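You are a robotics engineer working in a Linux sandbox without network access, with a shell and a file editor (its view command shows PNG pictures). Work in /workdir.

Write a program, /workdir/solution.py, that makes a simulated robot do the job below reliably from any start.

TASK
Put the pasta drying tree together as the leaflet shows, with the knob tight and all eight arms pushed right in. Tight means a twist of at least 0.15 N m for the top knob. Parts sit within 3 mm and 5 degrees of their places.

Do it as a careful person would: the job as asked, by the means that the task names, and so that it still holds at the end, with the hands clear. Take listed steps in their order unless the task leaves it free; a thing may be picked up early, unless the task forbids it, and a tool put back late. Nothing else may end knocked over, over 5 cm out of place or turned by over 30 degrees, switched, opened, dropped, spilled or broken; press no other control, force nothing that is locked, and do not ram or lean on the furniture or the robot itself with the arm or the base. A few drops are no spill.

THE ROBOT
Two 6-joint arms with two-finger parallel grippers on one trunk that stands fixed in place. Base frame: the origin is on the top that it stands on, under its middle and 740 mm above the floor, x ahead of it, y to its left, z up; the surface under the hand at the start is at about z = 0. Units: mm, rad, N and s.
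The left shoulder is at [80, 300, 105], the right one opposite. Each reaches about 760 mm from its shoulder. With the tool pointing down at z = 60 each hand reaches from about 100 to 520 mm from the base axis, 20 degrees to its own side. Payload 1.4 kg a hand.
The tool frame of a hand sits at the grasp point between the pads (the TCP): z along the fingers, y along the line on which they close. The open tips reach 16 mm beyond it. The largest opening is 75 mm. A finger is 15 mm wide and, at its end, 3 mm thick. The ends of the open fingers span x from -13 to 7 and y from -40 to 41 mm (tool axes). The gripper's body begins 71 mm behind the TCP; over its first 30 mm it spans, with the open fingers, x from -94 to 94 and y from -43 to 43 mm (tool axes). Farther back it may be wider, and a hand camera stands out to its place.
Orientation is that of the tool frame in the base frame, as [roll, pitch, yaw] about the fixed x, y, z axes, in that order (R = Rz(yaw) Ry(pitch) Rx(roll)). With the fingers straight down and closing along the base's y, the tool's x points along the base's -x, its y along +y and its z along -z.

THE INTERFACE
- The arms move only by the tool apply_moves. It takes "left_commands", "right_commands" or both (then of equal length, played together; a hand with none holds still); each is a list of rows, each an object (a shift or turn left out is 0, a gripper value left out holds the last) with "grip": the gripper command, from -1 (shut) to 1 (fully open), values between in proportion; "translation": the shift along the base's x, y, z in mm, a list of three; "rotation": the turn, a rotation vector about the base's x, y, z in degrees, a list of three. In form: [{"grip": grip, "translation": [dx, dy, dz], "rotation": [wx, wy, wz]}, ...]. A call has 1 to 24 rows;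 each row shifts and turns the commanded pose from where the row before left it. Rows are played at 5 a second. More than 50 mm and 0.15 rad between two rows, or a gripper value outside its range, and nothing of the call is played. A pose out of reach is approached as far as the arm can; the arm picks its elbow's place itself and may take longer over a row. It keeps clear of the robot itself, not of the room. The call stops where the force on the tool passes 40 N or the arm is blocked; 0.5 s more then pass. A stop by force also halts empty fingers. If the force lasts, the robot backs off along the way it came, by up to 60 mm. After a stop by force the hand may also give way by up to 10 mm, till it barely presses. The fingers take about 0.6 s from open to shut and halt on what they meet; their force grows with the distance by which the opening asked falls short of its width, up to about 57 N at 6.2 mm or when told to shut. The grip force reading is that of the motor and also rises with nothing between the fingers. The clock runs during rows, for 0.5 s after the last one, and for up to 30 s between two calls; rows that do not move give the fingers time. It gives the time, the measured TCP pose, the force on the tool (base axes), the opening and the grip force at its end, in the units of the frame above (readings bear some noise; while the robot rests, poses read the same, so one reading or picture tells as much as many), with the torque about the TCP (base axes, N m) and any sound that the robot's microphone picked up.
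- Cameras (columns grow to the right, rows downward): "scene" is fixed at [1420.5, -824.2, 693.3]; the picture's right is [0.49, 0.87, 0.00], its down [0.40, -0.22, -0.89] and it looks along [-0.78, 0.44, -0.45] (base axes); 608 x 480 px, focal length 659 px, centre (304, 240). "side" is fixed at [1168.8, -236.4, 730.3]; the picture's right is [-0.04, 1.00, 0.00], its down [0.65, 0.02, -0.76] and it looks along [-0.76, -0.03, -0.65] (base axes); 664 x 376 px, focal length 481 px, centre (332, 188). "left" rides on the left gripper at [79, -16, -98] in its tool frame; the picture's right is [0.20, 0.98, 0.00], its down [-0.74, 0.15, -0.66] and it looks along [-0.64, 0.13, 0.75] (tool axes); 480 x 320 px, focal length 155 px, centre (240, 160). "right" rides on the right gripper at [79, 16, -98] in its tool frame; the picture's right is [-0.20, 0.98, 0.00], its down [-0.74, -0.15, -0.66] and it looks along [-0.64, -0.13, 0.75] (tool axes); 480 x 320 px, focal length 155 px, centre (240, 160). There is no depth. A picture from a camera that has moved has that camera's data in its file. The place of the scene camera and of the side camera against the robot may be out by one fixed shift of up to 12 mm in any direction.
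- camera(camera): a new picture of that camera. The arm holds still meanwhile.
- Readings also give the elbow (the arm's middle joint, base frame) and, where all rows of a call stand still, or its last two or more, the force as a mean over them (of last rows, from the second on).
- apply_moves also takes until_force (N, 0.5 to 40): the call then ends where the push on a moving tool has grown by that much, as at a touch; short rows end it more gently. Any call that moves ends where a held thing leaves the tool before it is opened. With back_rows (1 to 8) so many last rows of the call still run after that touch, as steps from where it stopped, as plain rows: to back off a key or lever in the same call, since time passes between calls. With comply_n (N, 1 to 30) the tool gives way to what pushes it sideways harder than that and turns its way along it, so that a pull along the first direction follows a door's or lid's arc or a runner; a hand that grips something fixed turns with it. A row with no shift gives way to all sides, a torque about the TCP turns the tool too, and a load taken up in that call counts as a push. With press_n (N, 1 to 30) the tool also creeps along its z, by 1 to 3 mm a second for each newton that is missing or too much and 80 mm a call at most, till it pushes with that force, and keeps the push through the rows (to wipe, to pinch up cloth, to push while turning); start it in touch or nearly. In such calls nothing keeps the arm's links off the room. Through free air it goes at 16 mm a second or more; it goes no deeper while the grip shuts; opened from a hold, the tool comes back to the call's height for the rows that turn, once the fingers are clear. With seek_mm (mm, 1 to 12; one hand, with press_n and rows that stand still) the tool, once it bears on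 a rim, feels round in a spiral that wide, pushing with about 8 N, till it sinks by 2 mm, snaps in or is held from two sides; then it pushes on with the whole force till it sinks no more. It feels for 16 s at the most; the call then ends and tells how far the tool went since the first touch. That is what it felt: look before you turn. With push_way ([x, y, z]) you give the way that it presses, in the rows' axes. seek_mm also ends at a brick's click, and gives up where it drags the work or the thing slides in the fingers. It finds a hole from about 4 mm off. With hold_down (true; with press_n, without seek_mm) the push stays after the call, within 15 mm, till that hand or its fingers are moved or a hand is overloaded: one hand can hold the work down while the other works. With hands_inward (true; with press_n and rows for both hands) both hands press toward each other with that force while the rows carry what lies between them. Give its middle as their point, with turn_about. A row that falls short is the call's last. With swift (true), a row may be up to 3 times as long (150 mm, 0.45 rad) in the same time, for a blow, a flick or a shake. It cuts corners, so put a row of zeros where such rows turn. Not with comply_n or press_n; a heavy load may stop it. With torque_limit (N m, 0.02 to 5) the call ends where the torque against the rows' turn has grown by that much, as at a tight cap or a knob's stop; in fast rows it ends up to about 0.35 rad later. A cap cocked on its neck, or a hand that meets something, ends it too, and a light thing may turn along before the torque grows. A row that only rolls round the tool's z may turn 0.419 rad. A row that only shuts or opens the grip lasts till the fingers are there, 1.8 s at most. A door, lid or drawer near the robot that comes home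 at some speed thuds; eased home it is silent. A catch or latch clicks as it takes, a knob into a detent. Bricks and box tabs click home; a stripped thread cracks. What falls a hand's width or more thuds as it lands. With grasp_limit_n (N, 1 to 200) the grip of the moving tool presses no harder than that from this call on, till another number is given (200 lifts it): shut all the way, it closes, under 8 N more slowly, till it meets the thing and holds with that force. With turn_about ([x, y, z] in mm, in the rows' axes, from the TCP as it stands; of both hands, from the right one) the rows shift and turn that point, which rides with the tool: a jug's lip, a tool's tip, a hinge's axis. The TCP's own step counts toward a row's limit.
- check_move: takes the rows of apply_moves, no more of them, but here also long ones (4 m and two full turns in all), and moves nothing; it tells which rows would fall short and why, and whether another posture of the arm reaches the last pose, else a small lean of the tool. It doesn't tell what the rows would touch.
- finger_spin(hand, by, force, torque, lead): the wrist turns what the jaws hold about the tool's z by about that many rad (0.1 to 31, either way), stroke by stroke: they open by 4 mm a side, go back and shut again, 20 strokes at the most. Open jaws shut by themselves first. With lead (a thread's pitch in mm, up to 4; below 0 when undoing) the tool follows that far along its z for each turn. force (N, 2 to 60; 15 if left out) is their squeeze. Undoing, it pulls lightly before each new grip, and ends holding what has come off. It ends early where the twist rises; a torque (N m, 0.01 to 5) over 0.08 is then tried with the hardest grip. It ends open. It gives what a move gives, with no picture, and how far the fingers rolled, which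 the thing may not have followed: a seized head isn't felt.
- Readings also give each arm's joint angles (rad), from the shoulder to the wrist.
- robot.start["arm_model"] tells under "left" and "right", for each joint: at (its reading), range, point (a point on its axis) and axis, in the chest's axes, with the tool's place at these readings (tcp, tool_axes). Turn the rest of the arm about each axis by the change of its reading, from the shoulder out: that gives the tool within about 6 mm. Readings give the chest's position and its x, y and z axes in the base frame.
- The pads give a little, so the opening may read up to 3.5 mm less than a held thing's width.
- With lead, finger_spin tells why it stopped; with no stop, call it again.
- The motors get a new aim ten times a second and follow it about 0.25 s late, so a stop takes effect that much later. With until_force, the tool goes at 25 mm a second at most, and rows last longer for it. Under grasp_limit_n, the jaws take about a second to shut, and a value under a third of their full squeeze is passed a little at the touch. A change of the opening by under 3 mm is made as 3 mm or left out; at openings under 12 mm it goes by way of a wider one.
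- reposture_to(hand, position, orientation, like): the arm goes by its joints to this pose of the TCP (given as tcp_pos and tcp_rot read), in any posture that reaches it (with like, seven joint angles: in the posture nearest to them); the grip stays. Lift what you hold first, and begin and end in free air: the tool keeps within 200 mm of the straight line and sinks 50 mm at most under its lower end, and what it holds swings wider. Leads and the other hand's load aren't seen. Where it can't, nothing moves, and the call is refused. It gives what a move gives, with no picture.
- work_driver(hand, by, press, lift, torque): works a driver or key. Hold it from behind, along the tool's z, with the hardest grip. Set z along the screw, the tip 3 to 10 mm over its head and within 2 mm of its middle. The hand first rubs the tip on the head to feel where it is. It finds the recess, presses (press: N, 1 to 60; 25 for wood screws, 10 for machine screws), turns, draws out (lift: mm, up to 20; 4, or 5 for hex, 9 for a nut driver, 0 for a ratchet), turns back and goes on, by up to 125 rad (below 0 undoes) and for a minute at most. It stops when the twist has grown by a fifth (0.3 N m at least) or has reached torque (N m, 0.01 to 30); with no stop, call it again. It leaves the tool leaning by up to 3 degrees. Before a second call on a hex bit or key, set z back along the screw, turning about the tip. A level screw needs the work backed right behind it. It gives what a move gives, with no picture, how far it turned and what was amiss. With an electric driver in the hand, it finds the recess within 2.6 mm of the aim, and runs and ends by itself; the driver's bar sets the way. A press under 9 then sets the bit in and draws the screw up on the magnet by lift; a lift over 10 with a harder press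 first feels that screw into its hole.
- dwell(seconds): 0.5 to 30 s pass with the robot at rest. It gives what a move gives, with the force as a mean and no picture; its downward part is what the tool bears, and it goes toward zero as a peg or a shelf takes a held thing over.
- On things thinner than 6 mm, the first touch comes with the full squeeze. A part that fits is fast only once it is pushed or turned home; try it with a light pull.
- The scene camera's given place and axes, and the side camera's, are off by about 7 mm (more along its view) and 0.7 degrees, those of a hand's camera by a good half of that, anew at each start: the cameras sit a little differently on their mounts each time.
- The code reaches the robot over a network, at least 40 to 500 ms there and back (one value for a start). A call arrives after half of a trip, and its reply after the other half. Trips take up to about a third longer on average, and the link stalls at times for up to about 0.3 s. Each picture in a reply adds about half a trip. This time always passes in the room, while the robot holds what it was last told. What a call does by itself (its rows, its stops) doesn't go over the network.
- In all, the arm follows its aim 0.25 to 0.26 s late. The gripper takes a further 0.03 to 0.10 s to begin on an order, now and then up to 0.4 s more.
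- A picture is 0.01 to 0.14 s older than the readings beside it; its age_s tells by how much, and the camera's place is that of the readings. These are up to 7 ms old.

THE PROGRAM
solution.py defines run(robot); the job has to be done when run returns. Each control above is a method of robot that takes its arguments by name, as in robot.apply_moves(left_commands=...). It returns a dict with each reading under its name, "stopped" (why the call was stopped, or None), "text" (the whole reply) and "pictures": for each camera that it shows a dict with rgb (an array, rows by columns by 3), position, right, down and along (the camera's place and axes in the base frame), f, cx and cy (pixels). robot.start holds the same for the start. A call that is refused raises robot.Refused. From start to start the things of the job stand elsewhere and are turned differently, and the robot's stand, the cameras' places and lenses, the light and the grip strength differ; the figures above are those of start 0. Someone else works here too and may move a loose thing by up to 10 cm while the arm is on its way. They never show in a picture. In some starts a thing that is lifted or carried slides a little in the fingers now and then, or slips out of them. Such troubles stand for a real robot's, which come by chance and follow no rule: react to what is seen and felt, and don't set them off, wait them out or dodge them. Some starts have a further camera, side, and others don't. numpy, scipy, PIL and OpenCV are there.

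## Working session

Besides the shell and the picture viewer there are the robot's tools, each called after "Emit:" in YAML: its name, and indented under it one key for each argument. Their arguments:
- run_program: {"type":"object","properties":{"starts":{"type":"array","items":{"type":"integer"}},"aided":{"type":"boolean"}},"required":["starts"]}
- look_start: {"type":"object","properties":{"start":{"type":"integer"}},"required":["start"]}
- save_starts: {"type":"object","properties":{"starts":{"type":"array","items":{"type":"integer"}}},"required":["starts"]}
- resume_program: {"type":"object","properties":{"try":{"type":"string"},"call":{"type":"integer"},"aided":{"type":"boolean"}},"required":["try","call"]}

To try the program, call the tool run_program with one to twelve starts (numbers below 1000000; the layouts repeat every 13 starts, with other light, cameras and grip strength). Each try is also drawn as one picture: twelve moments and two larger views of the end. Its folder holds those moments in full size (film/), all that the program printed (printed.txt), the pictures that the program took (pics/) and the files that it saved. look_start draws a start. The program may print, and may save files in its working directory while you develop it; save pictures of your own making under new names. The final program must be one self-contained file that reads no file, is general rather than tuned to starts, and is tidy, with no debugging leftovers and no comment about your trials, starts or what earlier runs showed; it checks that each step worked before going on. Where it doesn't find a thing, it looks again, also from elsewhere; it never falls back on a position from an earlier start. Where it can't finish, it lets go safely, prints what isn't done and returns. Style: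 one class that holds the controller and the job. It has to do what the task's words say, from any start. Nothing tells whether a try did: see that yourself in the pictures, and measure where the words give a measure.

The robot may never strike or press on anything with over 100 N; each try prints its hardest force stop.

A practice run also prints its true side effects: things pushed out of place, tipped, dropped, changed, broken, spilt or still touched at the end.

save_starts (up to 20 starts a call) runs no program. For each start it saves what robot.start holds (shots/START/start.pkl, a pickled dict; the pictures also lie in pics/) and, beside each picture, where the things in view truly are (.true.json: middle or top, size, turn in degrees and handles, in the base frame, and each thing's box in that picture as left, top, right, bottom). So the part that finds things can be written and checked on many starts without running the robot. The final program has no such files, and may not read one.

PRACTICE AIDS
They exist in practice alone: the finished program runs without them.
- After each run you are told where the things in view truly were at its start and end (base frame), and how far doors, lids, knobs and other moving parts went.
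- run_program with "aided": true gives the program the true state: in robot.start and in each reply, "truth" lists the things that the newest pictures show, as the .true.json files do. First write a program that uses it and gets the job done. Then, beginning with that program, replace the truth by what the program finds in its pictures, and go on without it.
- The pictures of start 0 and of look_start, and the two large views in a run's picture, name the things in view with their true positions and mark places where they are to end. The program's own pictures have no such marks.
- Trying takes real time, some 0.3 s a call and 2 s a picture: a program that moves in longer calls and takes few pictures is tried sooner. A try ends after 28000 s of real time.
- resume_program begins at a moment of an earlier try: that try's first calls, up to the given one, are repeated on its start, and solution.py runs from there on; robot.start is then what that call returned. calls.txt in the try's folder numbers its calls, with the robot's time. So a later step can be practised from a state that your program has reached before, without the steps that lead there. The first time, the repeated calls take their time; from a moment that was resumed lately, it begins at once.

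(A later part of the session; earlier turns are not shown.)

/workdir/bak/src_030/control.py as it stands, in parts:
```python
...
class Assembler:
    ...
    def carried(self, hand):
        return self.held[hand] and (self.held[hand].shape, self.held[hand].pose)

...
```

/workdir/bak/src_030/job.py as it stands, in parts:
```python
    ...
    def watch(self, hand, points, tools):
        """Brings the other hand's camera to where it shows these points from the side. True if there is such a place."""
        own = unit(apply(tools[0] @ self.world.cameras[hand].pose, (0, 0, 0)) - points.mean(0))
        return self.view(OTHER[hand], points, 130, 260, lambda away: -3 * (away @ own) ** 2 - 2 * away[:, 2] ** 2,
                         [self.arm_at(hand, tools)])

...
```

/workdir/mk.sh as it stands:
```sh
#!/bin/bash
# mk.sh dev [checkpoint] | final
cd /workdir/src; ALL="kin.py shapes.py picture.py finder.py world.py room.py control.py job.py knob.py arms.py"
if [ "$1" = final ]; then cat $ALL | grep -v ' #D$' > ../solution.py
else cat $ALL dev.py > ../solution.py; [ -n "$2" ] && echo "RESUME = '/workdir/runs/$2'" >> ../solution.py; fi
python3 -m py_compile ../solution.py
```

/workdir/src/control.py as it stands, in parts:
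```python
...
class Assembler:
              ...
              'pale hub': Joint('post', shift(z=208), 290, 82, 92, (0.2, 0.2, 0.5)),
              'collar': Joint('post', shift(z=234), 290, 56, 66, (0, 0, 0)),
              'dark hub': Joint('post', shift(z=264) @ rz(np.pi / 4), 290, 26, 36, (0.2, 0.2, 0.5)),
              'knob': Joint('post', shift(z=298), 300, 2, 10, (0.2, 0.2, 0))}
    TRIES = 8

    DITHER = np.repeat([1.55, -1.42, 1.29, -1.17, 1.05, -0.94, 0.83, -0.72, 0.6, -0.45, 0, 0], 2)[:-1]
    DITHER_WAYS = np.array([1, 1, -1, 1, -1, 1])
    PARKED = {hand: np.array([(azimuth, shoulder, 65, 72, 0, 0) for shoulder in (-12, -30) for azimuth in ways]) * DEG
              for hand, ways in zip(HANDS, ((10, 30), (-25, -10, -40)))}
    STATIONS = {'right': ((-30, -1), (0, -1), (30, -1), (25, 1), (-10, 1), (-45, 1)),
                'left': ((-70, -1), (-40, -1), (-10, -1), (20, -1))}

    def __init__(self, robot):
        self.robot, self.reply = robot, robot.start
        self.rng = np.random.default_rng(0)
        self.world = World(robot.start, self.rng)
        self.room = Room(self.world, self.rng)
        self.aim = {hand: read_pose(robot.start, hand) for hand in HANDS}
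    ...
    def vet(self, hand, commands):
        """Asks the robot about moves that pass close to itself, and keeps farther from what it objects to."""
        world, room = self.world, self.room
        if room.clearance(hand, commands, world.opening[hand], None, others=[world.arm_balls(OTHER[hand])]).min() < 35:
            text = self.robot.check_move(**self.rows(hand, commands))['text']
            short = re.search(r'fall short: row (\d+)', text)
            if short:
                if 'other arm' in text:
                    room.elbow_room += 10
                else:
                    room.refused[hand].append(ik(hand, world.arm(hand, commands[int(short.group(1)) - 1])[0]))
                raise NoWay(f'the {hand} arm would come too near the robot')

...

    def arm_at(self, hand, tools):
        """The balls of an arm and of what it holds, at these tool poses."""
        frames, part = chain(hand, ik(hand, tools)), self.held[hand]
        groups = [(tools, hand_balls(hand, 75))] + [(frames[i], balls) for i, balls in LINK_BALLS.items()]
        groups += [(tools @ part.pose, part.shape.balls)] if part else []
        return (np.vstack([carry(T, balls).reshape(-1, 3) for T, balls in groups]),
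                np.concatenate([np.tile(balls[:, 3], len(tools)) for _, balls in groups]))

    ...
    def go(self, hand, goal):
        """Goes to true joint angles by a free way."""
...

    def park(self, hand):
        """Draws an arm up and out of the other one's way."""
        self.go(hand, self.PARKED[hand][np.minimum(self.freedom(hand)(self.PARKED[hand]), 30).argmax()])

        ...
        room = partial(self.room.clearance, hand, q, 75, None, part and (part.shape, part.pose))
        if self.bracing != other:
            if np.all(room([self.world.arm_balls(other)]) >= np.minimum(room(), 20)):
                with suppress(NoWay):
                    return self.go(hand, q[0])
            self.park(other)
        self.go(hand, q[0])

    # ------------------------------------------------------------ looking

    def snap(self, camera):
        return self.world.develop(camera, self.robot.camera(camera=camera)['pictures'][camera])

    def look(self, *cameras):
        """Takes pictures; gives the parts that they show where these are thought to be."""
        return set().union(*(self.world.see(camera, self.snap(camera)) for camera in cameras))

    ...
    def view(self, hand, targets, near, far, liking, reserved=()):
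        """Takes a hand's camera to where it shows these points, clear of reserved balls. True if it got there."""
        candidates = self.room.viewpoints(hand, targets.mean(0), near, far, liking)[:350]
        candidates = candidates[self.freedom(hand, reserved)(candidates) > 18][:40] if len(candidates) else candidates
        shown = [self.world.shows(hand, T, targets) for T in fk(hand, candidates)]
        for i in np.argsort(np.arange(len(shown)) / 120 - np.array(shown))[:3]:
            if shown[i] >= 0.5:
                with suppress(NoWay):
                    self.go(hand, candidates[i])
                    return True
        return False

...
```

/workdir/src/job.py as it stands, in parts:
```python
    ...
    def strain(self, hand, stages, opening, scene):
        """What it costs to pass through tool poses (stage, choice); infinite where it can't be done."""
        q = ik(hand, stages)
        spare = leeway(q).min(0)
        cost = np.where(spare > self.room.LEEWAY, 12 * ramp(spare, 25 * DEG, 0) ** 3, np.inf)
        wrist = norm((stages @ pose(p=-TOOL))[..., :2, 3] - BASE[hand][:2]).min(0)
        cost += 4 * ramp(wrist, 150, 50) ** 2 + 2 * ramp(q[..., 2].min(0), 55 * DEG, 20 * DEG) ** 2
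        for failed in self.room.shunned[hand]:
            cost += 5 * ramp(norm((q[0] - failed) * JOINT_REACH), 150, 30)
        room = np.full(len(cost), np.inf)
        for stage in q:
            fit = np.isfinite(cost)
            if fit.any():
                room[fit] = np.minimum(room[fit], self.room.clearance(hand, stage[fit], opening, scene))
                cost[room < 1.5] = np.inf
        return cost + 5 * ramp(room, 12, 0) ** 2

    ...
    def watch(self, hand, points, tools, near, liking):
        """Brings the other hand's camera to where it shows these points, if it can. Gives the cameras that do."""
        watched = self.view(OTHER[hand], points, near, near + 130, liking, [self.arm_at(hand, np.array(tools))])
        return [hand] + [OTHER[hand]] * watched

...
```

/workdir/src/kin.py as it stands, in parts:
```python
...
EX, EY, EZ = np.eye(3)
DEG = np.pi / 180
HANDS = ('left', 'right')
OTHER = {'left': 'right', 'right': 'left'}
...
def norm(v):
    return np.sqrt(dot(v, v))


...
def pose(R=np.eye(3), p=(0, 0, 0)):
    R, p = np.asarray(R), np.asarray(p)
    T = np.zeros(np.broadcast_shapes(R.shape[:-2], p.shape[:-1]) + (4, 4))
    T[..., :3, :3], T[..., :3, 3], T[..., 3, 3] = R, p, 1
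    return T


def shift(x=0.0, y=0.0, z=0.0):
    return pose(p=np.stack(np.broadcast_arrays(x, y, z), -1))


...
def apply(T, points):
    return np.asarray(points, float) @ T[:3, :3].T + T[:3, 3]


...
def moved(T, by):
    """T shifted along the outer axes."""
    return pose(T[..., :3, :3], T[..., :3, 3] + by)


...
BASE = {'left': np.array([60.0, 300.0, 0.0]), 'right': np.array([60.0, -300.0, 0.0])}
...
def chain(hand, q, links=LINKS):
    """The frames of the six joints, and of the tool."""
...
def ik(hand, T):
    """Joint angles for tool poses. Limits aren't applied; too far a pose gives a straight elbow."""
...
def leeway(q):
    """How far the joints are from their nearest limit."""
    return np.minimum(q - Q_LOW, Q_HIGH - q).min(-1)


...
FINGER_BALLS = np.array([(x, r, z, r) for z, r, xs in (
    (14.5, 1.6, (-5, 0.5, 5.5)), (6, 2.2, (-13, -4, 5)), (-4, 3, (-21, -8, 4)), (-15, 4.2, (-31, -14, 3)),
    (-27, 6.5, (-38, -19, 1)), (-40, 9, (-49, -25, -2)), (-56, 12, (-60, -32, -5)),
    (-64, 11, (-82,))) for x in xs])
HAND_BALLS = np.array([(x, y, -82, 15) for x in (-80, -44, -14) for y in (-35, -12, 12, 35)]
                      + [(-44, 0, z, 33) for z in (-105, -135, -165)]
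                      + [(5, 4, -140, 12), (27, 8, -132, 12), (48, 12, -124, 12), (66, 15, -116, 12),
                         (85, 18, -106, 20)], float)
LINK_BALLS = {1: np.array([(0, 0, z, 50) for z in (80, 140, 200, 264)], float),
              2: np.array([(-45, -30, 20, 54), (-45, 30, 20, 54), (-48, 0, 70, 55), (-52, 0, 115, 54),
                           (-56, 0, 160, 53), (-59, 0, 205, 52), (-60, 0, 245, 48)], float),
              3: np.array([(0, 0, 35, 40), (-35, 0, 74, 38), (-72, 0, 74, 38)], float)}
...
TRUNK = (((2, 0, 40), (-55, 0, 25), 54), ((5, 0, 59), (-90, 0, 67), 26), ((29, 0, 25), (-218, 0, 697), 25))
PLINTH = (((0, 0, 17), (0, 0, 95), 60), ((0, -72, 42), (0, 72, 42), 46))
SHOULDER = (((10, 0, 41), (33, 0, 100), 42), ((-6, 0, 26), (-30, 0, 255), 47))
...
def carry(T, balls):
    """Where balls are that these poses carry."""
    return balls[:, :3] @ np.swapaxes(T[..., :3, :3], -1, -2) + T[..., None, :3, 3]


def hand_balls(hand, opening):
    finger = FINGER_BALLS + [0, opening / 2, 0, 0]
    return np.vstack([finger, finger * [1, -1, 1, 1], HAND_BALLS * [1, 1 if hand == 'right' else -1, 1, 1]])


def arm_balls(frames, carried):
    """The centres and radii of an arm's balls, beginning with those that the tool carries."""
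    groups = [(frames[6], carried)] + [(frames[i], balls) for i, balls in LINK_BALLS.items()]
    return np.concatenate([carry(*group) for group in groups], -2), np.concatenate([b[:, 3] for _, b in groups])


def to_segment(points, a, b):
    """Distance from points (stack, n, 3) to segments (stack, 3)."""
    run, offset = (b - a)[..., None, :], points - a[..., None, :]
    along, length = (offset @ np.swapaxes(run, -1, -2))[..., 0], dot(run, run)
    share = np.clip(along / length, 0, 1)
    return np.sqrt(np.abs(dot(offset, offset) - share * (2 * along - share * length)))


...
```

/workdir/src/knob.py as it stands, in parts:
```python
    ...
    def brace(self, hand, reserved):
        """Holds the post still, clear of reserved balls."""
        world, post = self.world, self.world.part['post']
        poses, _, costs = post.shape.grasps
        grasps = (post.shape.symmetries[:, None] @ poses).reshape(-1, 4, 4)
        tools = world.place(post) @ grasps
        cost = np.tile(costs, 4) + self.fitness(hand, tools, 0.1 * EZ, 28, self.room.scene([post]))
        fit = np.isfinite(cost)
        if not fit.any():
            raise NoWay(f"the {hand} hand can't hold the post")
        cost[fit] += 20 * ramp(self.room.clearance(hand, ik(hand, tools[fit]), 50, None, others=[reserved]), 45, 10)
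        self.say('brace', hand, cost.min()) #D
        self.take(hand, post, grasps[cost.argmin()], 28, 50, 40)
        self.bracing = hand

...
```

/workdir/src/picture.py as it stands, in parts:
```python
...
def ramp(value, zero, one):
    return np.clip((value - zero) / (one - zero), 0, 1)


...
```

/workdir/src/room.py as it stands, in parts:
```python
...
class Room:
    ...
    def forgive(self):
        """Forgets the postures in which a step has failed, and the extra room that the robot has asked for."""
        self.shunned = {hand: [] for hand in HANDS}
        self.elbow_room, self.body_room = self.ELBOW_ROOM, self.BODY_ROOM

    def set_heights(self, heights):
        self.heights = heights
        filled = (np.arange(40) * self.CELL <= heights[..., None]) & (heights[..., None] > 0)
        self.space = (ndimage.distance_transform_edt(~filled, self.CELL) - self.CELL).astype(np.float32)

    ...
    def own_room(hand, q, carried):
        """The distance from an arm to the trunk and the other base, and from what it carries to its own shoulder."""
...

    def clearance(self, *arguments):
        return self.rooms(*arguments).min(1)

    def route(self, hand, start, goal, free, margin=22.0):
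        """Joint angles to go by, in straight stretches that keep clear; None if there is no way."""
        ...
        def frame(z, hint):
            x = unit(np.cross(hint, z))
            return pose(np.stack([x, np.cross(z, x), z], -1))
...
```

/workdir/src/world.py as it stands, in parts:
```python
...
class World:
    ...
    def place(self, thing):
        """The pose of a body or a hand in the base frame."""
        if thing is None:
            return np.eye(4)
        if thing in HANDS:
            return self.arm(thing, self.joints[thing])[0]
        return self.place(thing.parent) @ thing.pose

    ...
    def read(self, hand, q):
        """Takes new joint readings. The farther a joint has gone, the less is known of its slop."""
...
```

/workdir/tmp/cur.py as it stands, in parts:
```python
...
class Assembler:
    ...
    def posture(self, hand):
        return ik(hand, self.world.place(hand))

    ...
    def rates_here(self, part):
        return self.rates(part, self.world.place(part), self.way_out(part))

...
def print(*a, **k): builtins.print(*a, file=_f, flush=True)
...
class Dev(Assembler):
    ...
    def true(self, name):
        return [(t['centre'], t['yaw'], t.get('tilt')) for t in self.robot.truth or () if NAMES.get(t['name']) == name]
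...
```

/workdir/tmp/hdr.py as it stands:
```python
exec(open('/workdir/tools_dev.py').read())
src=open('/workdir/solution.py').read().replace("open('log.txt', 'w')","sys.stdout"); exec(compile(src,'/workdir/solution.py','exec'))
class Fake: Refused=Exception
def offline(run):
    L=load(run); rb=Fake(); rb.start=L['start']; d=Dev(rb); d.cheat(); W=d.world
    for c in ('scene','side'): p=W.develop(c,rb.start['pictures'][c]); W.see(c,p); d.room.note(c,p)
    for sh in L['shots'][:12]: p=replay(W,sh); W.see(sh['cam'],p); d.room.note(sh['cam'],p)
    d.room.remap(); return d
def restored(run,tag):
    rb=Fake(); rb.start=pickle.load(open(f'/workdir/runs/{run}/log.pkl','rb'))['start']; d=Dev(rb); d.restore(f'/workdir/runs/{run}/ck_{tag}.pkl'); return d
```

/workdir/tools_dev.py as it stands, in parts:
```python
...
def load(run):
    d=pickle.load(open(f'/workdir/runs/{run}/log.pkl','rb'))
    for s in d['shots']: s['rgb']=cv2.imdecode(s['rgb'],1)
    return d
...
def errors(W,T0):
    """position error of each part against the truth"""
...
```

```bash
cd /workdir && python3 - <<'EOF'
def sub(path, old, new, count=1):
    s=open(path).read()
    assert old in s, (path, old)
    open(path,'w').write(s.replace(old,new,count))
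sub('src/control.py','''        if room.clearance(hand, commands, world.opening[hand], None, others=[world.arm_balls(OTHER[hand])]).min() < 35:
''','''        if room.rooms(hand, commands, hand_balls(hand, 75), None, [world.arm_balls(OTHER[hand])]).min() < 40:
''')
sub('src/control.py','''                else:
                    room.refused[hand].append(''','''                else:
                    room.body_room += 3
                    room.refused[hand].append(''')
s=open('src/control.py').read()
a=s.index('    def arm_at('); b=s.index('    def go(')
s=s[:a]+'''    def carried(self, hand, opening):
        """The balls of a hand and of what it holds, in the tool's frame."""
        part, balls = self.held[hand], [hand_balls(hand, opening)]
        if part:
            balls.append(np.column_stack([carry(part.pose, part.shape.balls), part.shape.balls[:, 3]]))
        return np.vstack(balls)

    def arm_at(self, hand, tools):
        """The balls of an arm and of what it holds, at these tool poses."""
        centres, radii = arm_balls(chain(hand, ik(hand, np.array(tools))), self.carried(hand, 75))
        return centres.reshape(-1, 3), np.tile(radii, len(tools))

    def freedom(self, hand, reserved=()):
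        """The room that an arm has at any joint angles, as things stand and with some balls reserved."""
        return partial(self.room.rooms, hand, carried=self.carried(hand, self.world.opening[hand]),
                       scene=self.room.scene([self.held[hand]]), others=[self.world.arm_balls(OTHER[hand]), *reserved])

'''+s[b:]
a=s.index('    def park('); b=s.index('    # ------------------------------------------------------------ looking')
s=s[:a]+'''    def park(self, hand, reserved=()):
        """Draws an arm up and out of the other one's way."""
        rooms = np.minimum(self.freedom(hand, reserved)(self.PARKED[hand]), (30, 30, 30, 45))
        self.go(hand, self.PARKED[hand][(3 * rooms[:, :3].min(1) + rooms[:, 3]).argmax()])

    def travel(self, hand, *tools):
        """Goes to the first of some tool poses; the other arm makes room for all of them, unless it is bracing."""
        q, other = ik(hand, np.array(tools)), OTHER[hand]
        self.working = hand, q[-1]
        if self.bracing != other:
            if self.freedom(hand)(q)[:, 3].min() > 20:
                with suppress(NoWay):
                    return self.go(hand, q[0])
            reserved = [self.arm_at(hand, tools)]
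            try:
                self.park(other, reserved)
            except NoWay:
                self.park(hand)
                self.park(other, reserved)
        self.go(hand, q[0])

'''+s[b:]
s=s.replace("self.freedom(hand, reserved)(candidates) > 18]","self.freedom(hand, reserved)(candidates).min(1) > 18]")
s=s.replace('''    PARKED = {hand: np.array([(azimuth, shoulder, 65, 72, 0, 0) for shoulder in (-12, -30) for azimuth in ways]) * DEG
              for hand, ways in zip(HANDS, ((10, 30), (-25, -10, -40)))}
''','''    PARKED = {hand: np.array([(azimuth, *bend, 72, 0, 0) for bend in ((-12, 65), (-30, 65), (15, 60)) for azimuth in ways])
              * DEG for hand, ways in zip(HANDS, ((10, 30, 55), (-25, -10, -40, -60)))}
''')
open('src/control.py','w').write(s)
sub('src/job.py','self.room.clearance(hand, stage[fit], opening, scene))','self.room.rooms(hand, stage[fit], hand_balls(hand, opening), scene).min(1))')
sub('src/job.py','[self.arm_at(hand, np.array(tools))])','[self.arm_at(hand, tools)])')
sub('src/knob.py','''        cost[fit] += 20 * ramp(self.room.clearance(hand, ik(hand, tools[fit]), 50, None, others=[reserved]), 45, 10)
''','''        cost[fit] += 20 * ramp(self.freedom(hand, [reserved])(ik(hand, tools[fit]))[:, 3], 45, 10)
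''')
sub('src/room.py','''
    def clearance(self, *arguments):
        return self.rooms(*arguments).min(1)
''','')
EOF
grep -h "out of reach" runs/034_start*/log.txt | grep "  | " | cut -c1-330
```

```text
  | 428 apply_moves None ["right hand out of reach, approached as far as the arm can: row 11 (row 11: the arm would meet the robot's body; short by 4.0 mm and 0.017 rad)"]
  | 526 apply_moves None ['left hand out of reach, approached as far as the arm can: row 1 (row 1: joint 4 at its end (1 is at the shoulder); short by 18.0 mm and 0.035 rad)', 'stops so far: 1']
  | 280 apply_moves None ["right hand out of reach, approached as far as the arm can: row 3 (row 3: the arm would meet the robot's body; short by 5.0 mm and 0.017 rad)"]
  | 346 apply_moves None ["right hand out of reach, approached as far as the arm can: row 1 (row 1: the arm can't take that pose from this posture; short by 0.0 mm and 0.052 rad)", 'the left forearm leant on something, up to 8 N']
  | 349 apply_moves None ['right hand out of reach, approached as far as the arm can: row 8 (row 8: joint 4 at its end (1 is at the shoulder); short by 3.0 mm and 0.017 rad)']
  | 870 apply_moves None ['left hand out of reach, approached as far as the arm can: row 1 (row 1: the arm would meet the other arm; short by 13.0 mm and 0.052 rad)']
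  | 299 apply_moves None ["right hand out of reach, approached as far as the arm can: row 3 (row 3: the arm would meet the robot's body; short by 8.0 mm and 0.0 rad)"]
  | 330 apply_moves None ["right hand out of reach, approached as far as the arm can: row 2 (row 2: the arm would meet the robot's body; short by 11.0 mm and 0.017 rad)"]
```

```bash
cd /workdir && grep -h "  | " runs/034_start*/log.txt | grep -v "stops so far: [0-9]*'\]" | grep -v "check_move" | sed 's/  | [0-9]* //' | sed 's/[0-9]\+\(\.[0-9]*\)\?/N/g' | cut -c1-200 | sort | uniq -c | sort -rn | head -20; ./st 034_start1 'fit the knob 1' | head -20; ./st 034_start11 'fit the knob' | head -30; ls runs/034_start1/ck* runs/034_start11/ck* runs/034_start9/ck* | tr '\n' ' ' | sed 's/runs.034_//g'
```

```text
      4 apply_moves None ["right hand out of reach, approached as far as the arm can: row N (row N: the arm would meet the robot's body; short by N mm and N rad)"]
      2 apply_moves stopped in row N (right hand): the held thing left the tool; the commanded pose is now the measured one ['stopped in row N (right hand): the held thing left the tool; the commanded pose is
      1 apply_moves stopped in row N (left hand): the arm was blocked; the commanded pose is now the measured one ['the left forearm leant on something, up to N N', 'stops so far: N', 'stopped in row N (left 
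      1 apply_moves stopped in row N (left hand): the arm was blocked (hand on something outside); the commanded pose is now the measured one ['stops so far: N', 'stopped in row N (left hand): the arm was blo
      1 apply_moves None ['the left forearm leant on something, up to N N']
      1 apply_moves None ['right hand out of reach, approached as far as the arm can: row N (row N: joint N at its end (N is at the shoulder); short by N mm and N rad)']
      1 apply_moves None ['left hand out of reach, approached as far as the arm can: row N (row N: the arm would meet the other arm; short by N mm and N rad)']
      1 apply_moves None ["right hand out of reach, approached as far as the arm can: row N (row N: the arm can't take that pose from this posture; short by N mm and N rad)", 'the left forearm leant on someth
[315 #122] STEP fit the knob 1
[315 #122] FETCH knob direct inf left detour 9.7 (2.6, 'right', array([ 246.37, -295.04, 13.49]))
[315 #122] TAKE right knob [ 1.33 4.97 28.13 118.89 91.23 -43.27] [ 89.92 34.76 85.92 30.41 -28.99 -41.25]
 | 320 check_move None ["right hand would fall short: row 1, 2 (row 1: the arm would meet the robot's body; short by 14.0 mm and 0.052 rad; no clear 
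 | 321 check_move None ["right hand would fall short: row 1, 2, 3 (row 1: the arm would meet the robot's body; short by 5.0 mm and 0.017 rad; no clea
 | 322 check_move None ["right hand would fall short: row 1, 2, 3 (row 1: the arm would meet the robot's body; short by 5.0 mm and 0.017 rad; no clea
 | 323 check_move None ["right hand would fall short: row 1, 2, 3 (row 1: the arm would meet the robot's body; short by 5.0 mm and 0.017 rad; no clea
[323 #122] FAILURE there is no free way for the right arm
[256 #93] STEP fit the knob 1
[256 #93] FETCH knob direct inf left detour inf (inf, 'left', array([ 345.3 , -355.55, 35. ]))
[265 #97] FETCH knob direct 5.0 right detour inf None
[265 #97] TAKE right knob [ -0.99 3.7 18.79 -111.75 85.75 52.11] [125.38 10.73 128.4 3.7 36.2 37.95]
[273 #98] hover [-0.28 -0.37 0.06 0.01 0.02 0.01] [0.31 0.69 0.37 0.25 0.26 1.85]
[278 #99] at grasp [ 3.06 -1.89 0.89 0.63 0.61 0.06]
 | 280 apply_moves None ["right hand out of reach, approached as far as the arm can: row 3 (row 3: the arm would meet the robot's body; short by 5.0 
 | 282 check_move None ["right hand would fall short: row 1 (row 1: the arm would meet the robot's body; short by 5.0 mm and 0.0 rad; another posture
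 | 283 check_move None ["right hand would fall short: row 1 (row 1: the arm would meet the robot's body; short by 5.0 mm and 0.0 rad; another posture
 | 284 check_move None ["right hand would fall short: row 1 (row 1: the arm would meet the robot's body; short by 5.0 mm and 0.0 rad; another posture
[284 #99] FAILURE a move was cut short (out of reach)
[284 #99] STEP fit the knob 2
[290 #103] FETCH knob direct inf left detour 9.2 (1.0, 'left', array([ 256. , -276.74, 0. ]))
[290 #103] TAKE left knob [ 0. 2.83 24.83 100.85 100.85 -41.77] [-124. -18.76 153.31 0.41 -2.74 -2.72]
[291 #103] FAILURE there is no free way for the right arm
[291 #103] STEP fit the knob 3
[297 #107] FETCH knob direct inf left detour 12.0 (4.5, 'left', array([ 287.7 , -286.68, 0. ]))
[297 #107] TAKE left knob [ 0.79 2.96 24.57 111.75 85.75 -52.11] [-116.41 -20.32 157.37 -5.64 14.22 12.28]
[298 #107] FAILURE there is no free way for the right arm
[298 #107] STEP fit the knob 4
[304 #111] FETCH knob direct inf left detour 13.2 (5.9, 'left', array([ 507.89, -143.95, 0. ]))
[304 #111] TAKE left knob [ -0.73 2.73 24.83 85.39 111.28 -35.37] [-130.27 -16.8 151.44 3.06 -17.54 -18.36]
[305 #111] FAILURE there is no free way for the right arm
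[305 #111] STEP fit the knob 5
[311 #115] FETCH knob direct inf left detour 15.4 (8.1, 'right', array([ 387.27, -278.29, 0. ]))
[311 #115] TAKE right knob [ 0. 0. 22. 81.04 -140.37 14.29] [100.4 37. 85.06 65.03 -18.91 69.3 ]
[313 #115] FAILURE there is no free way for the right arm
[313 #115] STEP fit the knob 6
[319 #119] FETCH knob direct inf left detour 16.7 (9.4, 'left', array([507.68, -96.9 , 0. ]))
[319 #119] TAKE left knob [ 0.73 2.73 24.83 115.37 88.52 -47.79] [-117.58 -17.85 152.48 1.52 12.25 12.55]
start1/ck_158.pkl start1/ck_191.pkl start1/ck_231.pkl start1/ck_275.pkl start1/ck_315.pkl start1/ck_32.pkl start1/ck_323.pkl start1/ck_341.pkl start1/ck_358.pkl start1/ck_373.pkl start1/ck_389.pkl start1/ck_403.pkl start1/ck_422.pkl start1/ck_49.pkl start1/ck_82.pkl start11/ck_107.pkl start11/ck_150.pkl start11/ck_156.pkl start11/ck_173.pkl start11/ck_222.pkl start11/ck_256.pkl start11/ck_284.pkl start11/ck_291.pkl start11/ck_298.pkl start11/ck_305.pkl start11/ck_313.pkl start11/ck_32.pkl start11/ck_320.pkl start11/ck_327.pkl start11/ck_47.pkl start11/ck_71.pkl start9/ck_1034.pkl start9/ck_1101.pkl start9/ck_1144.pkl start9/ck_1159.pkl start9/ck_1173.pkl start9/ck_1185.pkl start9/ck_1199.pkl start9/ck_152.pkl start9/ck_189.pkl start9/ck_229.pkl start9/ck_292.pkl start9/ck_301.pkl start9/ck_316.pkl start9/ck_32.pkl start9/ck_333.pkl start9/ck_353.pkl start9/ck_423.pkl start9/ck_458.pkl start9/ck_47.pkl start9/ck_637.pkl start9/ck_683.pkl start9/ck_694.pkl start9/ck_711.pkl start9/ck_770.pkl start9/ck_816.pkl start9/ck_878.pkl start9/ck_928.pkl start9/ck_93.pkl start9/ck_944.pkl start9/ck_983.pkl 
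```

```bash
cd /workdir && ./mk.sh dev && cat tmp/fake.py && cat > tmp/a1.py <<'EOF'
exec(open('/workdir/tmp/hdr.py').read())
import time
for run,ck in (('034_start1',315),('034_start11',256),('034_start9',292),('034_start0',None)):
    if ck is None: continue
    d=restored(run,ck); d.room.forgive(); W=d.world; knob=W.part['knob']
    t=time.time(); start=d.rates_here(knob); print(run,'knob at',W.place(knob)[:3,3],'t %.2f'%(time.time()-t))
    for h in HANDS:
        c=start[h][0]+knob.shape.grasps[2]; i=c.argmin(); print(h,c[i],np.isfinite(c).sum())
        if np.isfinite(c[i]):
            T=W.place(knob)@start[h][1][i]; q=ik(h,np.array([T,T@shift(z=-58)])); print(q/DEG, d.freedom(h)(q))
            t=time.time(); p=d.room.route(h,d.posture(h),q[1],d.freedom(h)); print('route',None if p is None else len(p),time.time()-t)
EOF
./py tmp/a1.py
```

```text
"""Kinematic dry run: real survey pictures replayed, then perfect motion and sight."""
import sys,os,time,pickle,traceback
exec(open('/workdir/tools_dev.py').read())
exec(compile(''.join(open(f'/workdir/src/{f}.py').read() for f in ('control','job','knob','arms')),'asm','exec'))
def surveyed(s):
    L=load(f'031_start{s}' if s!=4 else '011_start4')
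    class R: start=L['start']; Refused=KeyError
    d=Fake(R); W=d.world; c=f'/workdir/tmp/map{s}.npz'
    for cam in W.cameras:
        p=W.develop(cam,L['start']['pictures'][cam]); W.see(cam,p)
        if cam not in HANDS: d.room.note(cam,p)
    for sh in sorted(L['shots'][:-10],key=lambda sh:sh['cam'] in HANDS)+L['shots'][-10:]:
        p=replay(W,sh); W.see(sh['cam'],p)
        if sh['cam'] not in HANDS or any(sh is x for x in L['shots'][-10:]): d.room.note(sh['cam'],p)
    d.room.remap(); d.explored=True
    if s==6: W.lay(W.part['knob'],shift(-146,61),sigmas(1,1))
    for h in HANDS: d.aim[h]=fk(h,W.joints[h])
    return d
class Fake(Assembler):
    TRIES=2
    t=0; verbose=False; least=99
    def say(self,*a):
        if self.verbose or a[0] in ('FETCH','FAILURE','site','TIGHTEN','brace','first turn','PAIR') : self.out.append(a)
        if self.verbose: print('[%.0f]'%self.t,*a,flush=True)
    def true(self,n): return ''
    def truth_in(self,*a): return ''
    def call(self,name,**k): return self.reply
    def play(self,hand,commands):
        self.t+=0.2*len(commands)+0.8*np.ceil(len(commands)/24)
        self.world.joints[hand]=commands[-1]; self.aim[hand]=fk(hand,commands[-1])
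        k=self.world.part['knob']; self.reply=dict(self.reply); self.reply[hand+'_moment']=[0,0,0.9*(k.fitted and k.pose[2,3]<292)]; self.reply[OTHER[hand]+'_moment']=[0,0,0]
        if leeway(commands).min()<1.2*DEG: self.out.append(('LIMIT',hand,np.round(commands[leeway(commands).argmin()]/DEG)))
    def effort(self,hand,q): return 0*q
    def track(self,hand,r): return r
    def settle(self,hand,T,*a,**k): self.t+=5.5; self.world.joints[hand]=self.world.readings_for(hand,T); self.aim[hand]=fk(hand,self.world.joints[hand])
    def take(self,hand,part,grasp,width,*a): self.w=width; super().take(hand,part,grasp,width,*a)
    def screw(self,*a): self.w=34; super().screw(*a)
    def grip(self,hand,o,force=200): self.t+=2; self.world.opening[hand]=o or self.w; return o or self.w
    def look(self,*cams):
        self.t+=0.6*len(cams); W=self.world
        for h,d in self.held.items():
            if d and d.name=='dowel' and getattr(self,'sock',None):
                X=inv(self.mouth(self.sock))@W.place(d); deep=85-X[2,3]
                if deep>17 and norm(X[:2,3])<5: f=W.part['lower foot']; f.pose=moved(f.pose,-(deep-17)*self.mouth(self.sock)[:3,2])
        return set(W.parts)
    def chart(self,c): self.out.append(('chart',c)); return self.look(c)
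    def scout(self,place):
        super().scout(place); R=self.room
        if place[0]<50: R.set_heights(R.heights*(norm(R.cells-place[:2])>140))
    def plant(self,hand,socket): self.sock=socket; super().plant(hand,socket); self.sock=None
    def watch(self,*a):
        c=super().watch(*a)
        if len(c)<2: self.out.append(('unwatched',self.held[c[0]].name))
        return c
def brief(a):
    if a[0]=='FETCH': return f"{a[1]}:{a[3][0]}{a[2][6:]}"+(f"/{a[4][7:]}" if a[5] else '')
    if a[0]=='site': return 'site %d %d %d'%a[2:5]+str([n[0] for n in a[5] if n[1]>.5])
    if a[0]=='chart': return 'c'+a[1][0]
    if a[0]=='PAIR': return 'P'+a[1][a[2]][0]
    return ' '.join(str(x) for x in a)
if __name__=='__main__':
    np.set_printoptions(legacy='1.25')
    for s in [int(a) for a in sys.argv[1:] if a!='-v'] or (0,1,2,3,4,5,6,7,8,9,10,11,25):
        t0=time.time(); Fake.verbose='-v' in sys.argv; d=surveyed(s); d.out=[]
        try: d.assemble()
        except Exception: traceback.print_exc()
        print('==',s,'cpu %.0f robot %.0f'%(time.time()-t0,d.t),' | '.join(map(brief,d.out)),flush=True)
034_start1 knob at [  1.55 199.2   -0.09] t 0.15
left inf 0
right inf 0
034_start11 knob at [-100.71   52.66   -0.01] t 0.15
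left inf 0
right inf 0
034_start9 knob at [120.97 192.59  -0.02] t 0.19
left 1.3181439732289477 20
[[-49.9  -15.65 142.18  58.04   1.94 -22.41]
 [-49.27 -18.47 130.44  72.62   1.89 -21.79]] [[ 9.45 29.78 24.56 45.  ]
 [37.11 20.78 45.   45.  ]]
route 3 0.09294724464416504
right 0.9829577971552351 24
[[ 75.18  38.8   78.95  41.09 -34.71 -55.72]
 [ 70.88  33.86  76.44  51.41 -36.16 -60.69]] [[  7.9   45.    15.5  -28.82]
 [ 35.63  45.    45.   -75.48]]
route None 1.4008145332336426
```

```bash
cd /workdir && cat > tmp/a2.py <<'EOF'
exec(open('/workdir/tmp/hdr.py').read())
for run,ck,at in (('034_start1',315,None),('034_start11',256,None),('034_start11',256,(-146,61))):
    d=restored(run,ck); d.room.forgive(); W=d.world; knob=W.part['knob']; R=d.room
    if at: knob.pose=shift(*at); R.set_heights(R.heights*(norm(R.cells-np.array(at))>140))
    print(run,'knob at',W.place(knob)[:3,3], W.place(knob)[:3,2],'wall',R.wall)
    poses,widths,costs=knob.shape.grasps
    tools=(W.place(knob)@knob.shape.symmetries[:24,None]@poses).reshape(-1,4,4); cs=np.tile(costs,24)
    tools,cs=tools[tools[:,2,2]<.6],cs[tools[:,2,2]<.6]
    for h in HANDS:
        st=np.array([tools,tools@shift(z=-58),moved(tools,40*EZ)]); q=ik(h,st); ok=leeway(q).min(0)>3*DEG
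        if not ok.any(): print(h,'none'); continue
        r=np.array([R.rooms(h,x[ok],hand_balls(h,56),R.scene([knob])) for x in q]); r[...,2]=r[...,2]/2+7
        m=r.min(0)[:,:3].min(1)
        for i in np.argsort(-m)[:3]: print(h,'min %.1f'%m[i],'cost %.1f'%cs[ok][i],q[0][ok][i]/DEG,'leeway %.0f'%(leeway(q).min(0)[ok][i]/DEG),r[:,i,:3].round().tolist())
EOF
./py tmp/a2.py
```

```text
034_start1 knob at [  1.55 199.2   -0.09] [ 0. -0.  1.] wall (array([0.71, 0.71, 0.  ]), -417.38363478148005)
left min -7.5 cost 1.6 [-134.59  -26.11  146.41   59.68    0.03   41.61] leeway 13 [[14.0, 4.0, -7.0], [40.0, 4.0, -4.0], [40.0, 4.0, -7.0]]
left min -7.8 cost 0.4 [-134.59  -25.76  147.18   58.56    0.03   41.61] leeway 13 [[10.0, 4.0, -7.0], [40.0, 4.0, -5.0], [40.0, 4.0, -8.0]]
left min -7.8 cost 1.6 [-138.23  -21.08  144.72   60.29   -3.05   37.87] leeway 9 [[13.0, 6.0, -6.0], [40.0, 7.0, 1.0], [40.0, 6.0, -8.0]]
right min -12.2 cost 0.0 [ 93.54  54.04  49.7   69.49 -24.16 -73.8 ] leeway 4 [[0.0, 0.0, -12.0], [45.0, 22.0, -11.0], [40.0, 1.0, 4.0]]
right min -12.2 cost 1.6 [ 94.45  28.58  97.49  14.82  -9.19 -11.07] leeway 53 [[11.0, -0.0, -12.0], [4.0, 15.0, -3.0], [21.0, -0.0, -7.0]]
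right min -12.7 cost 1.6 [ 94.92  31.75  90.11  23.92  -7.94 -11.43] leeway 53 [[12.0, -6.0, -13.0], [8.0, 6.0, 4.0], [25.0, -4.0, -7.0]]
034_start11 knob at [-100.71   52.66   -0.01] [0. 0. 1.] wall (array([0.71, 0.71, 0.  ]), -404.1548728669333)
left min -19.7 cost 1.6 [-125.27  -24.47  163.24  -13.64   -4.64   -3.26] leeway 9 [[-13.0, 22.0, -20.0], [11.0, 45.0, 17.0], [-13.0, 22.0, -4.0]]
left min -19.8 cost 1.6 [-114.28  -23.96  167.16  -21.59   17.51   10.48] leeway 7 [[-15.0, 45.0, -20.0], [14.0, 45.0, -16.0], [-2.0, 45.0, -7.0]]
left min -19.9 cost 1.6 [-124.9   -22.36  158.14   -5.66   -4.05   -3.42] leeway 15 [[-17.0, 14.0, -20.0], [5.0, 35.0, 19.0], [-17.0, 14.0, -5.0]]
right min -19.3 cost 1.6 [ 97.21  41.84  80.08  70.89 -27.37  63.68] leeway 3 [[-17.0, 45.0, -19.0], [8.0, 45.0, 1.0], [-17.0, 45.0, -7.0]]
right min -20.1 cost 0.4 [ 97.47  41.88  80.82  69.97 -27.43  63.96] leeway 4 [[-18.0, 45.0, -20.0], [6.0, 45.0, -1.0], [-18.0, 45.0, -9.0]]
right min -20.5 cost 1.6 [100.33  36.75  83.69  66.68 -18.75  68.75] leeway 8 [[-20.0, 45.0, -20.0], [-20.0, 45.0, 2.0], [-20.0, 45.0, -8.0]]
034_start11 knob at [-146.   61.    0.] [0. 0. 1.] wall (array([0.71, 0.71, 0.  ]), -404.1548728669333)
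left min 12.0 cost 1.6 [-132.72   -3.53  132.91   21.23   -6.32  -11.06] leeway 14 [[12.0, 40.0, 12.0], [44.0, 40.0, 30.0], [43.0, 41.0, 21.0]]
left min 11.9 cost 1.6 [-133.46   -7.13  138.21   14.66   -7.67  -11.09] leeway 12 [[12.0, 39.0, 13.0], [37.0, 40.0, 30.0], [44.0, 39.0, 21.0]]
left min 11.9 cost 1.6 [-129.01  -13.82  149.27   -0.3     4.23    4.24] leeway 19 [[12.0, 45.0, 13.0], [45.0, 45.0, 28.0], [45.0, 45.0, 21.0]]
right min -1.0 cost 1.6 [ 129.24   27.05   95.26   54.11    9.34 -111.05] leeway 7 [[13.0, 9.0, 4.0], [8.0, 0.0, 5.0], [17.0, 9.0, -1.0]]
right min -1.1 cost 0.4 [ 129.14   27.38   95.71   53.32    9.34 -111.15] leeway 7 [[9.0, 10.0, 3.0], [9.0, 1.0, 5.0], [18.0, 10.0, -1.0]]
right min -1.2 cost 0.0 [ 129.05   27.72   96.15   52.52    9.33 -111.25] leeway 7 [[5.0, 10.0, 2.0], [10.0, 2.0, 5.0], [18.0, 10.0, -1.0]]
```

```bash
cd /workdir && cat > tmp/a2.py <<'EOF'
exec(open('/workdir/tmp/hdr.py').read())
for run,ck,at in (('034_start1',315,None),('034_start11',284,None)):
    d=restored(run,ck); d.room.forgive(); W=d.world; knob=W.part['knob']; R=d.room; R.refused={h:[] for h in HANDS}
    print(run,'knob at',W.place(knob)[:3,3], W.place(knob)[:3,2],[ (h,W.errors[h][:6]*U,W.errors[h][6:12]/DEG) for h in HANDS])
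    poses,widths,costs=knob.shape.grasps
    tools=(W.place(knob)@knob.shape.symmetries[:24,None]@poses).reshape(-1,4,4); cs=np.tile(costs,24)
    tools,cs=tools[tools[:,2,2]<.6],cs[tools[:,2,2]<.6]
    for h in HANDS:
        st=np.array([tools,tools@shift(z=-58),moved(tools,40*EZ)]); q=ik(h,st); ok=leeway(q).min(0)>3*DEG
        if not ok.any(): print(h,'none'); continue
        r=np.array([R.rooms(h,x[ok],hand_balls(h,56),R.scene([knob])) for x in q]); r[...,2]=r[...,2]/2+7
        own=np.array([R.own_room(h,x[ok],hand_balls(h,56)) for x in q])
        m=np.minimum(r[...,2].min(0),r[...,:2].min((0,2))+8)
        for i in np.argsort(-m)[:3]: print(h,'min %.1f'%m[i],'cost %.1f'%cs[ok][i],q[0][ok][i]/DEG,'leeway %.0f'%(leeway(q).min(0)[ok][i]/DEG),r[:,i,:3].round().tolist(),own[:,i])
    if ck==284:
        q=np.array([[125.38,10.73,128.4,3.7,36.2,37.95]])*DEG; print(R.rooms('right',q,hand_balls('right',56),R.scene([knob])),R.own_room('right',q,hand_balls('right',56)), R.own_room('right',W.joints['right'][None],hand_balls('right',56)),W.joints['right']/DEG)
EOF
./py tmp/a2.py; python3 - <<'EOF'
import json,glob
for s in (1,14,11,24,6,19):
    for f in sorted(glob.glob(f'/workdir/shots/{s}/pics/*true.json'))[:4]:
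        for t in json.load(open(f)).get('things',[]) if isinstance(json.load(open(f)),dict) else json.load(open(f)):
            if 'knob' in t['name']: print(s,f[-25:],t['centre'])
EOF
```

```text
034_start1 knob at [  1.55 199.2   -0.09] [ 0. -0.  1.] [('left', array([-6.55,  5.13,  2.83,  0.4 , -0.32,  0.07]), array([-0.21,  0.67, -1.32, -1.92, -0.23,  1.04])), ('right', array([ 3.94,  0.48,  0.08, -0.11, -0.14,  0.09]), array([ 0.08, -0.06, -0.33,  0.46,  0.34, -0.24]))]
left min -7.5 cost 1.6 [-134.59  -26.11  146.41   59.68    0.03   41.61] leeway 13 [[14.0, 4.0, -7.0], [40.0, 4.0, -4.0], [40.0, 4.0, -7.0]] [4.81 9.7  6.57]
left min -7.8 cost 0.4 [-134.59  -25.76  147.18   58.56    0.03   41.61] leeway 13 [[10.0, 4.0, -7.0], [40.0, 4.0, -5.0], [40.0, 4.0, -8.0]] [5.9  8.81 6.02]
left min -7.8 cost 1.6 [-138.23  -21.08  144.72   60.29   -3.05   37.87] leeway 9 [[13.0, 6.0, -6.0], [40.0, 7.0, 1.0], [40.0, 6.0, -8.0]] [ 9.07 15.5   8.52]
right min -12.2 cost 0.0 [ 93.54  54.04  49.7   69.49 -24.16 -73.8 ] leeway 4 [[0.0, 0.0, -12.0], [45.0, 22.0, -11.0], [40.0, 1.0, 4.0]] [-14.54 -13.21   2.78]
right min -12.2 cost 1.6 [ 94.45  28.58  97.49  14.82  -9.19 -11.07] leeway 53 [[11.0, -0.0, -12.0], [4.0, 15.0, -3.0], [21.0, -0.0, -7.0]] [-15.32   0.84  -9.83]
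right min -12.7 cost 1.6 [ 94.92  31.75  90.11  23.92  -7.94 -11.43] leeway 53 [[12.0, -6.0, -13.0], [8.0, 6.0, 4.0], [25.0, -4.0, -7.0]] [-15.59   7.11  -9.65]
034_start11 knob at [-99.76  52.69   0.18] [0. 0. 1.] [('left', array([ 1.19,  3.07, -2.64,  0.22, -0.71, -0.01]), array([ 0.22, -0.02, -0.58,  1.12,  0.58, -1.34])), ('right', array([-2.31, -2.26,  0.28, -0.13,  0.08, -0.  ]), array([ 0.33, -0.75,  0.13, -0.06,  1.18,  1.95]))]
left min -10.8 cost 1.6 [-125.61    2.6   123.44   40.83  -15.3   -48.71] leeway 19 [[-11.0, 8.0, -11.0], [-16.0, -7.0, 2.0], [-11.0, 11.0, -11.0]] [-7.63  5.2  -7.13]
left min -12.2 cost 1.6 [-128.01   10.11  114.87   53.      4.59   67.05] leeway 20 [[-20.0, -9.0, -11.0], [-15.0, 2.0, -7.0], [-20.0, -2.0, -6.0]] [-10.92  -3.85  -2.98]
left min -12.5 cost 0.4 [-128.07   10.46  115.42   52.09    4.59   66.99] leeway 20 [[-21.0, -10.0, -12.0], [-15.0, 2.0, -8.0], [-21.0, -3.0, -6.0]] [-10.81  -4.34  -3.49]
right min -19.6 cost 1.6 [ 97.01  41.58  80.52  70.62 -27.48  64.04] leeway 3 [[12.0, 45.0, -20.0], [45.0, 45.0, 2.0], [24.0, 45.0, -7.0]] [-19.83   1.74  -6.41]
right min -19.7 cost 1.6 [ 98.5   38.94  82.36  68.41 -23.23  66.65] leeway 6 [[13.0, 45.0, -20.0], [35.0, 45.0, 2.0], [14.0, 45.0, -8.0]] [-19.7    2.66  -6.18]
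right min -19.8 cost 1.6 [100.14  36.54  84.02  66.51 -18.83  69.11] leeway 8 [[5.0, 45.0, -20.0], [21.0, 45.0, 3.0], [5.0, 45.0, -8.0]] [-19.55   3.52  -6.22]
[[  1.85   4.41 -79.95  45.  ]] [-30.82] [-30.69] [124.31  10.82 128.51   2.96  34.68  34.91]
1 1/pics/000_left.true.json [1.0, 196.0, 18.0]
1 /pics/000_right.true.json [1.0, 196.0, 18.0]
1 /pics/000_scene.true.json [1.0, 196.0, 18.0]
1 1/pics/000_side.true.json [1.0, 196.0, 18.0]
14 4/pics/000_left.true.json [1.0, 196.0, 18.0]
14 /pics/000_right.true.json [1.0, 196.0, 18.0]
14 /pics/000_scene.true.json [1.0, 196.0, 18.0]
14 4/pics/000_side.true.json [1.0, 196.0, 18.0]
24 4/pics/000_left.true.json [-96.0, 53.0, 18.0]
24 /pics/000_right.true.json [-96.0, 53.0, 18.0]
24 /pics/000_scene.true.json [-96.0, 53.0, 18.0]
24 4/pics/000_side.true.json [-96.0, 53.0, 18.0]
6 6/pics/000_left.true.json [-146.0, 61.0, 18.0]
6 /pics/000_right.true.json [-146.0, 61.0, 18.0]
6 /pics/000_scene.true.json [-146.0, 61.0, 18.0]
6 6/pics/000_side.true.json [-146.0, 61.0, 18.0]
19 9/pics/000_left.true.json [-146.0, 61.0, 18.0]
19 /pics/000_right.true.json [-146.0, 61.0, 18.0]
19 /pics/000_scene.true.json [-146.0, 61.0, 18.0]
19 9/pics/000_side.true.json [-146.0, 61.0, 18.0]
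```

```bash
cd /workdir && cat > tmp/a3.py <<'EOF'
exec(open('/workdir/tmp/hdr.py').read())
def pairs(hand,q,op=56,n=4):
    carried=hand_balls(hand,op); frames=chain(hand,q[None]); centres,radii=arm_balls(frames,carried); out=[]
    names=['finger']*(2*len(FINGER_BALLS))+['hand%d'%i for i in range(len(HAND_BALLS))]+['L%d_%d'%(k,i) for k,b in LINK_BALLS.items() for i in range(len(b))]
    fixed=[('T%d'%i,np.eye(4),c,len(radii)) for i,c in enumerate(TRUNK)]+[('oP%d'%i,pose(p=BASE[OTHER[hand]]),c,len(radii)) for i,c in enumerate(PLINTH)]+[('P%d'%i,pose(p=BASE[hand]),c,len(carried)) for i,c in enumerate(PLINTH)]+[('S%d'%i,frames[i][0],c,len(carried)) for i,c in enumerate(SHOULDER)]
    for nm,T,(a,b,r),k in fixed:
        dd=to_segment(centres[0,:k],apply(T,a),apply(T,b))-radii[:k]-r; i=dd.argmin(); out.append((round(dd[i],1),nm,names[i],centres[0,i].round().tolist()))
    return sorted(out)[:n]
if __name__=='__main__':
  print(pairs('right',np.array([124.31,10.82,128.51,2.96,34.68,34.91])*DEG))
  print(pairs('right',np.array([89.92,34.76,85.92,30.41,-28.99,-41.25])*DEG))
  print(pairs('left',np.array([-134.59,-26.11,146.41,59.68,0.03,41.61])*DEG))
  D=pickle.load(open('/workdir/tmp/selfd.pkl','rb')); print(type(D),len(D)); print(D[0] if isinstance(D,list) else D.keys())
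EOF
./py tmp/a3.py; ls -t tmp/*.py | head -20
```

```text
[(-30.6, 'T0', 'finger', [-67.0, 22.0, 46.0]), (-24.8, 'T1', 'finger', [-66.0, 12.0, 58.0]), (15.4, 'T2', 'L2_6', [-95.0, -73.0, 218.0]), (157.2, 'oP1', 'finger', [-63.0, 64.0, 24.0])]
[(-26.1, 'oP1', 'finger', [42.0, 210.0, 48.0]), (5.7, 'oP0', 'finger', [24.0, 232.0, 110.0]), (47.9, 'T2', 'L2_4', [60.0, 37.0, 288.0]), (58.6, 'T0', 'hand19', [94.0, 95.0, 55.0])]
[(4.8, 'S0', 'finger', [-6.0, 239.0, 86.0]), (7.5, 'P1', 'finger', [2.0, 232.0, 45.0]), (10.9, 'P0', 'hand19', [85.0, 223.0, 136.0]), (13.5, 'S1', 'hand19', [85.0, 223.0, 136.0])]
<class 'tuple'> 2
tmp/a3.py
tmp/a2.py
tmp/a1.py
tmp/cur.py
tmp/ev.py
tmp/a.py
tmp/selfe.py
tmp/rep.py
tmp/tt.py
tmp/sh.py
tmp/tr.py
tmp/selff.py
tmp/selfc.py
tmp/selfb.py
tmp/selfa.py
tmp/t.py
tmp/fake.py
tmp/dbg5.py
tmp/dbg4.py
tmp/dbg3.pyTraceback (most recent call last):
  File "/workdir/tmp/a3.py", line 13, in <module>
    D=pickle.load(open('/workdir/tmp/selfd.pkl','rb')); print(type(D),len(D)); print(D[0] if isinstance(D,list) else D.keys())
                                                                                                                     ^^^^^^
AttributeError: 'tuple' object has no attribute 'keys'
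```

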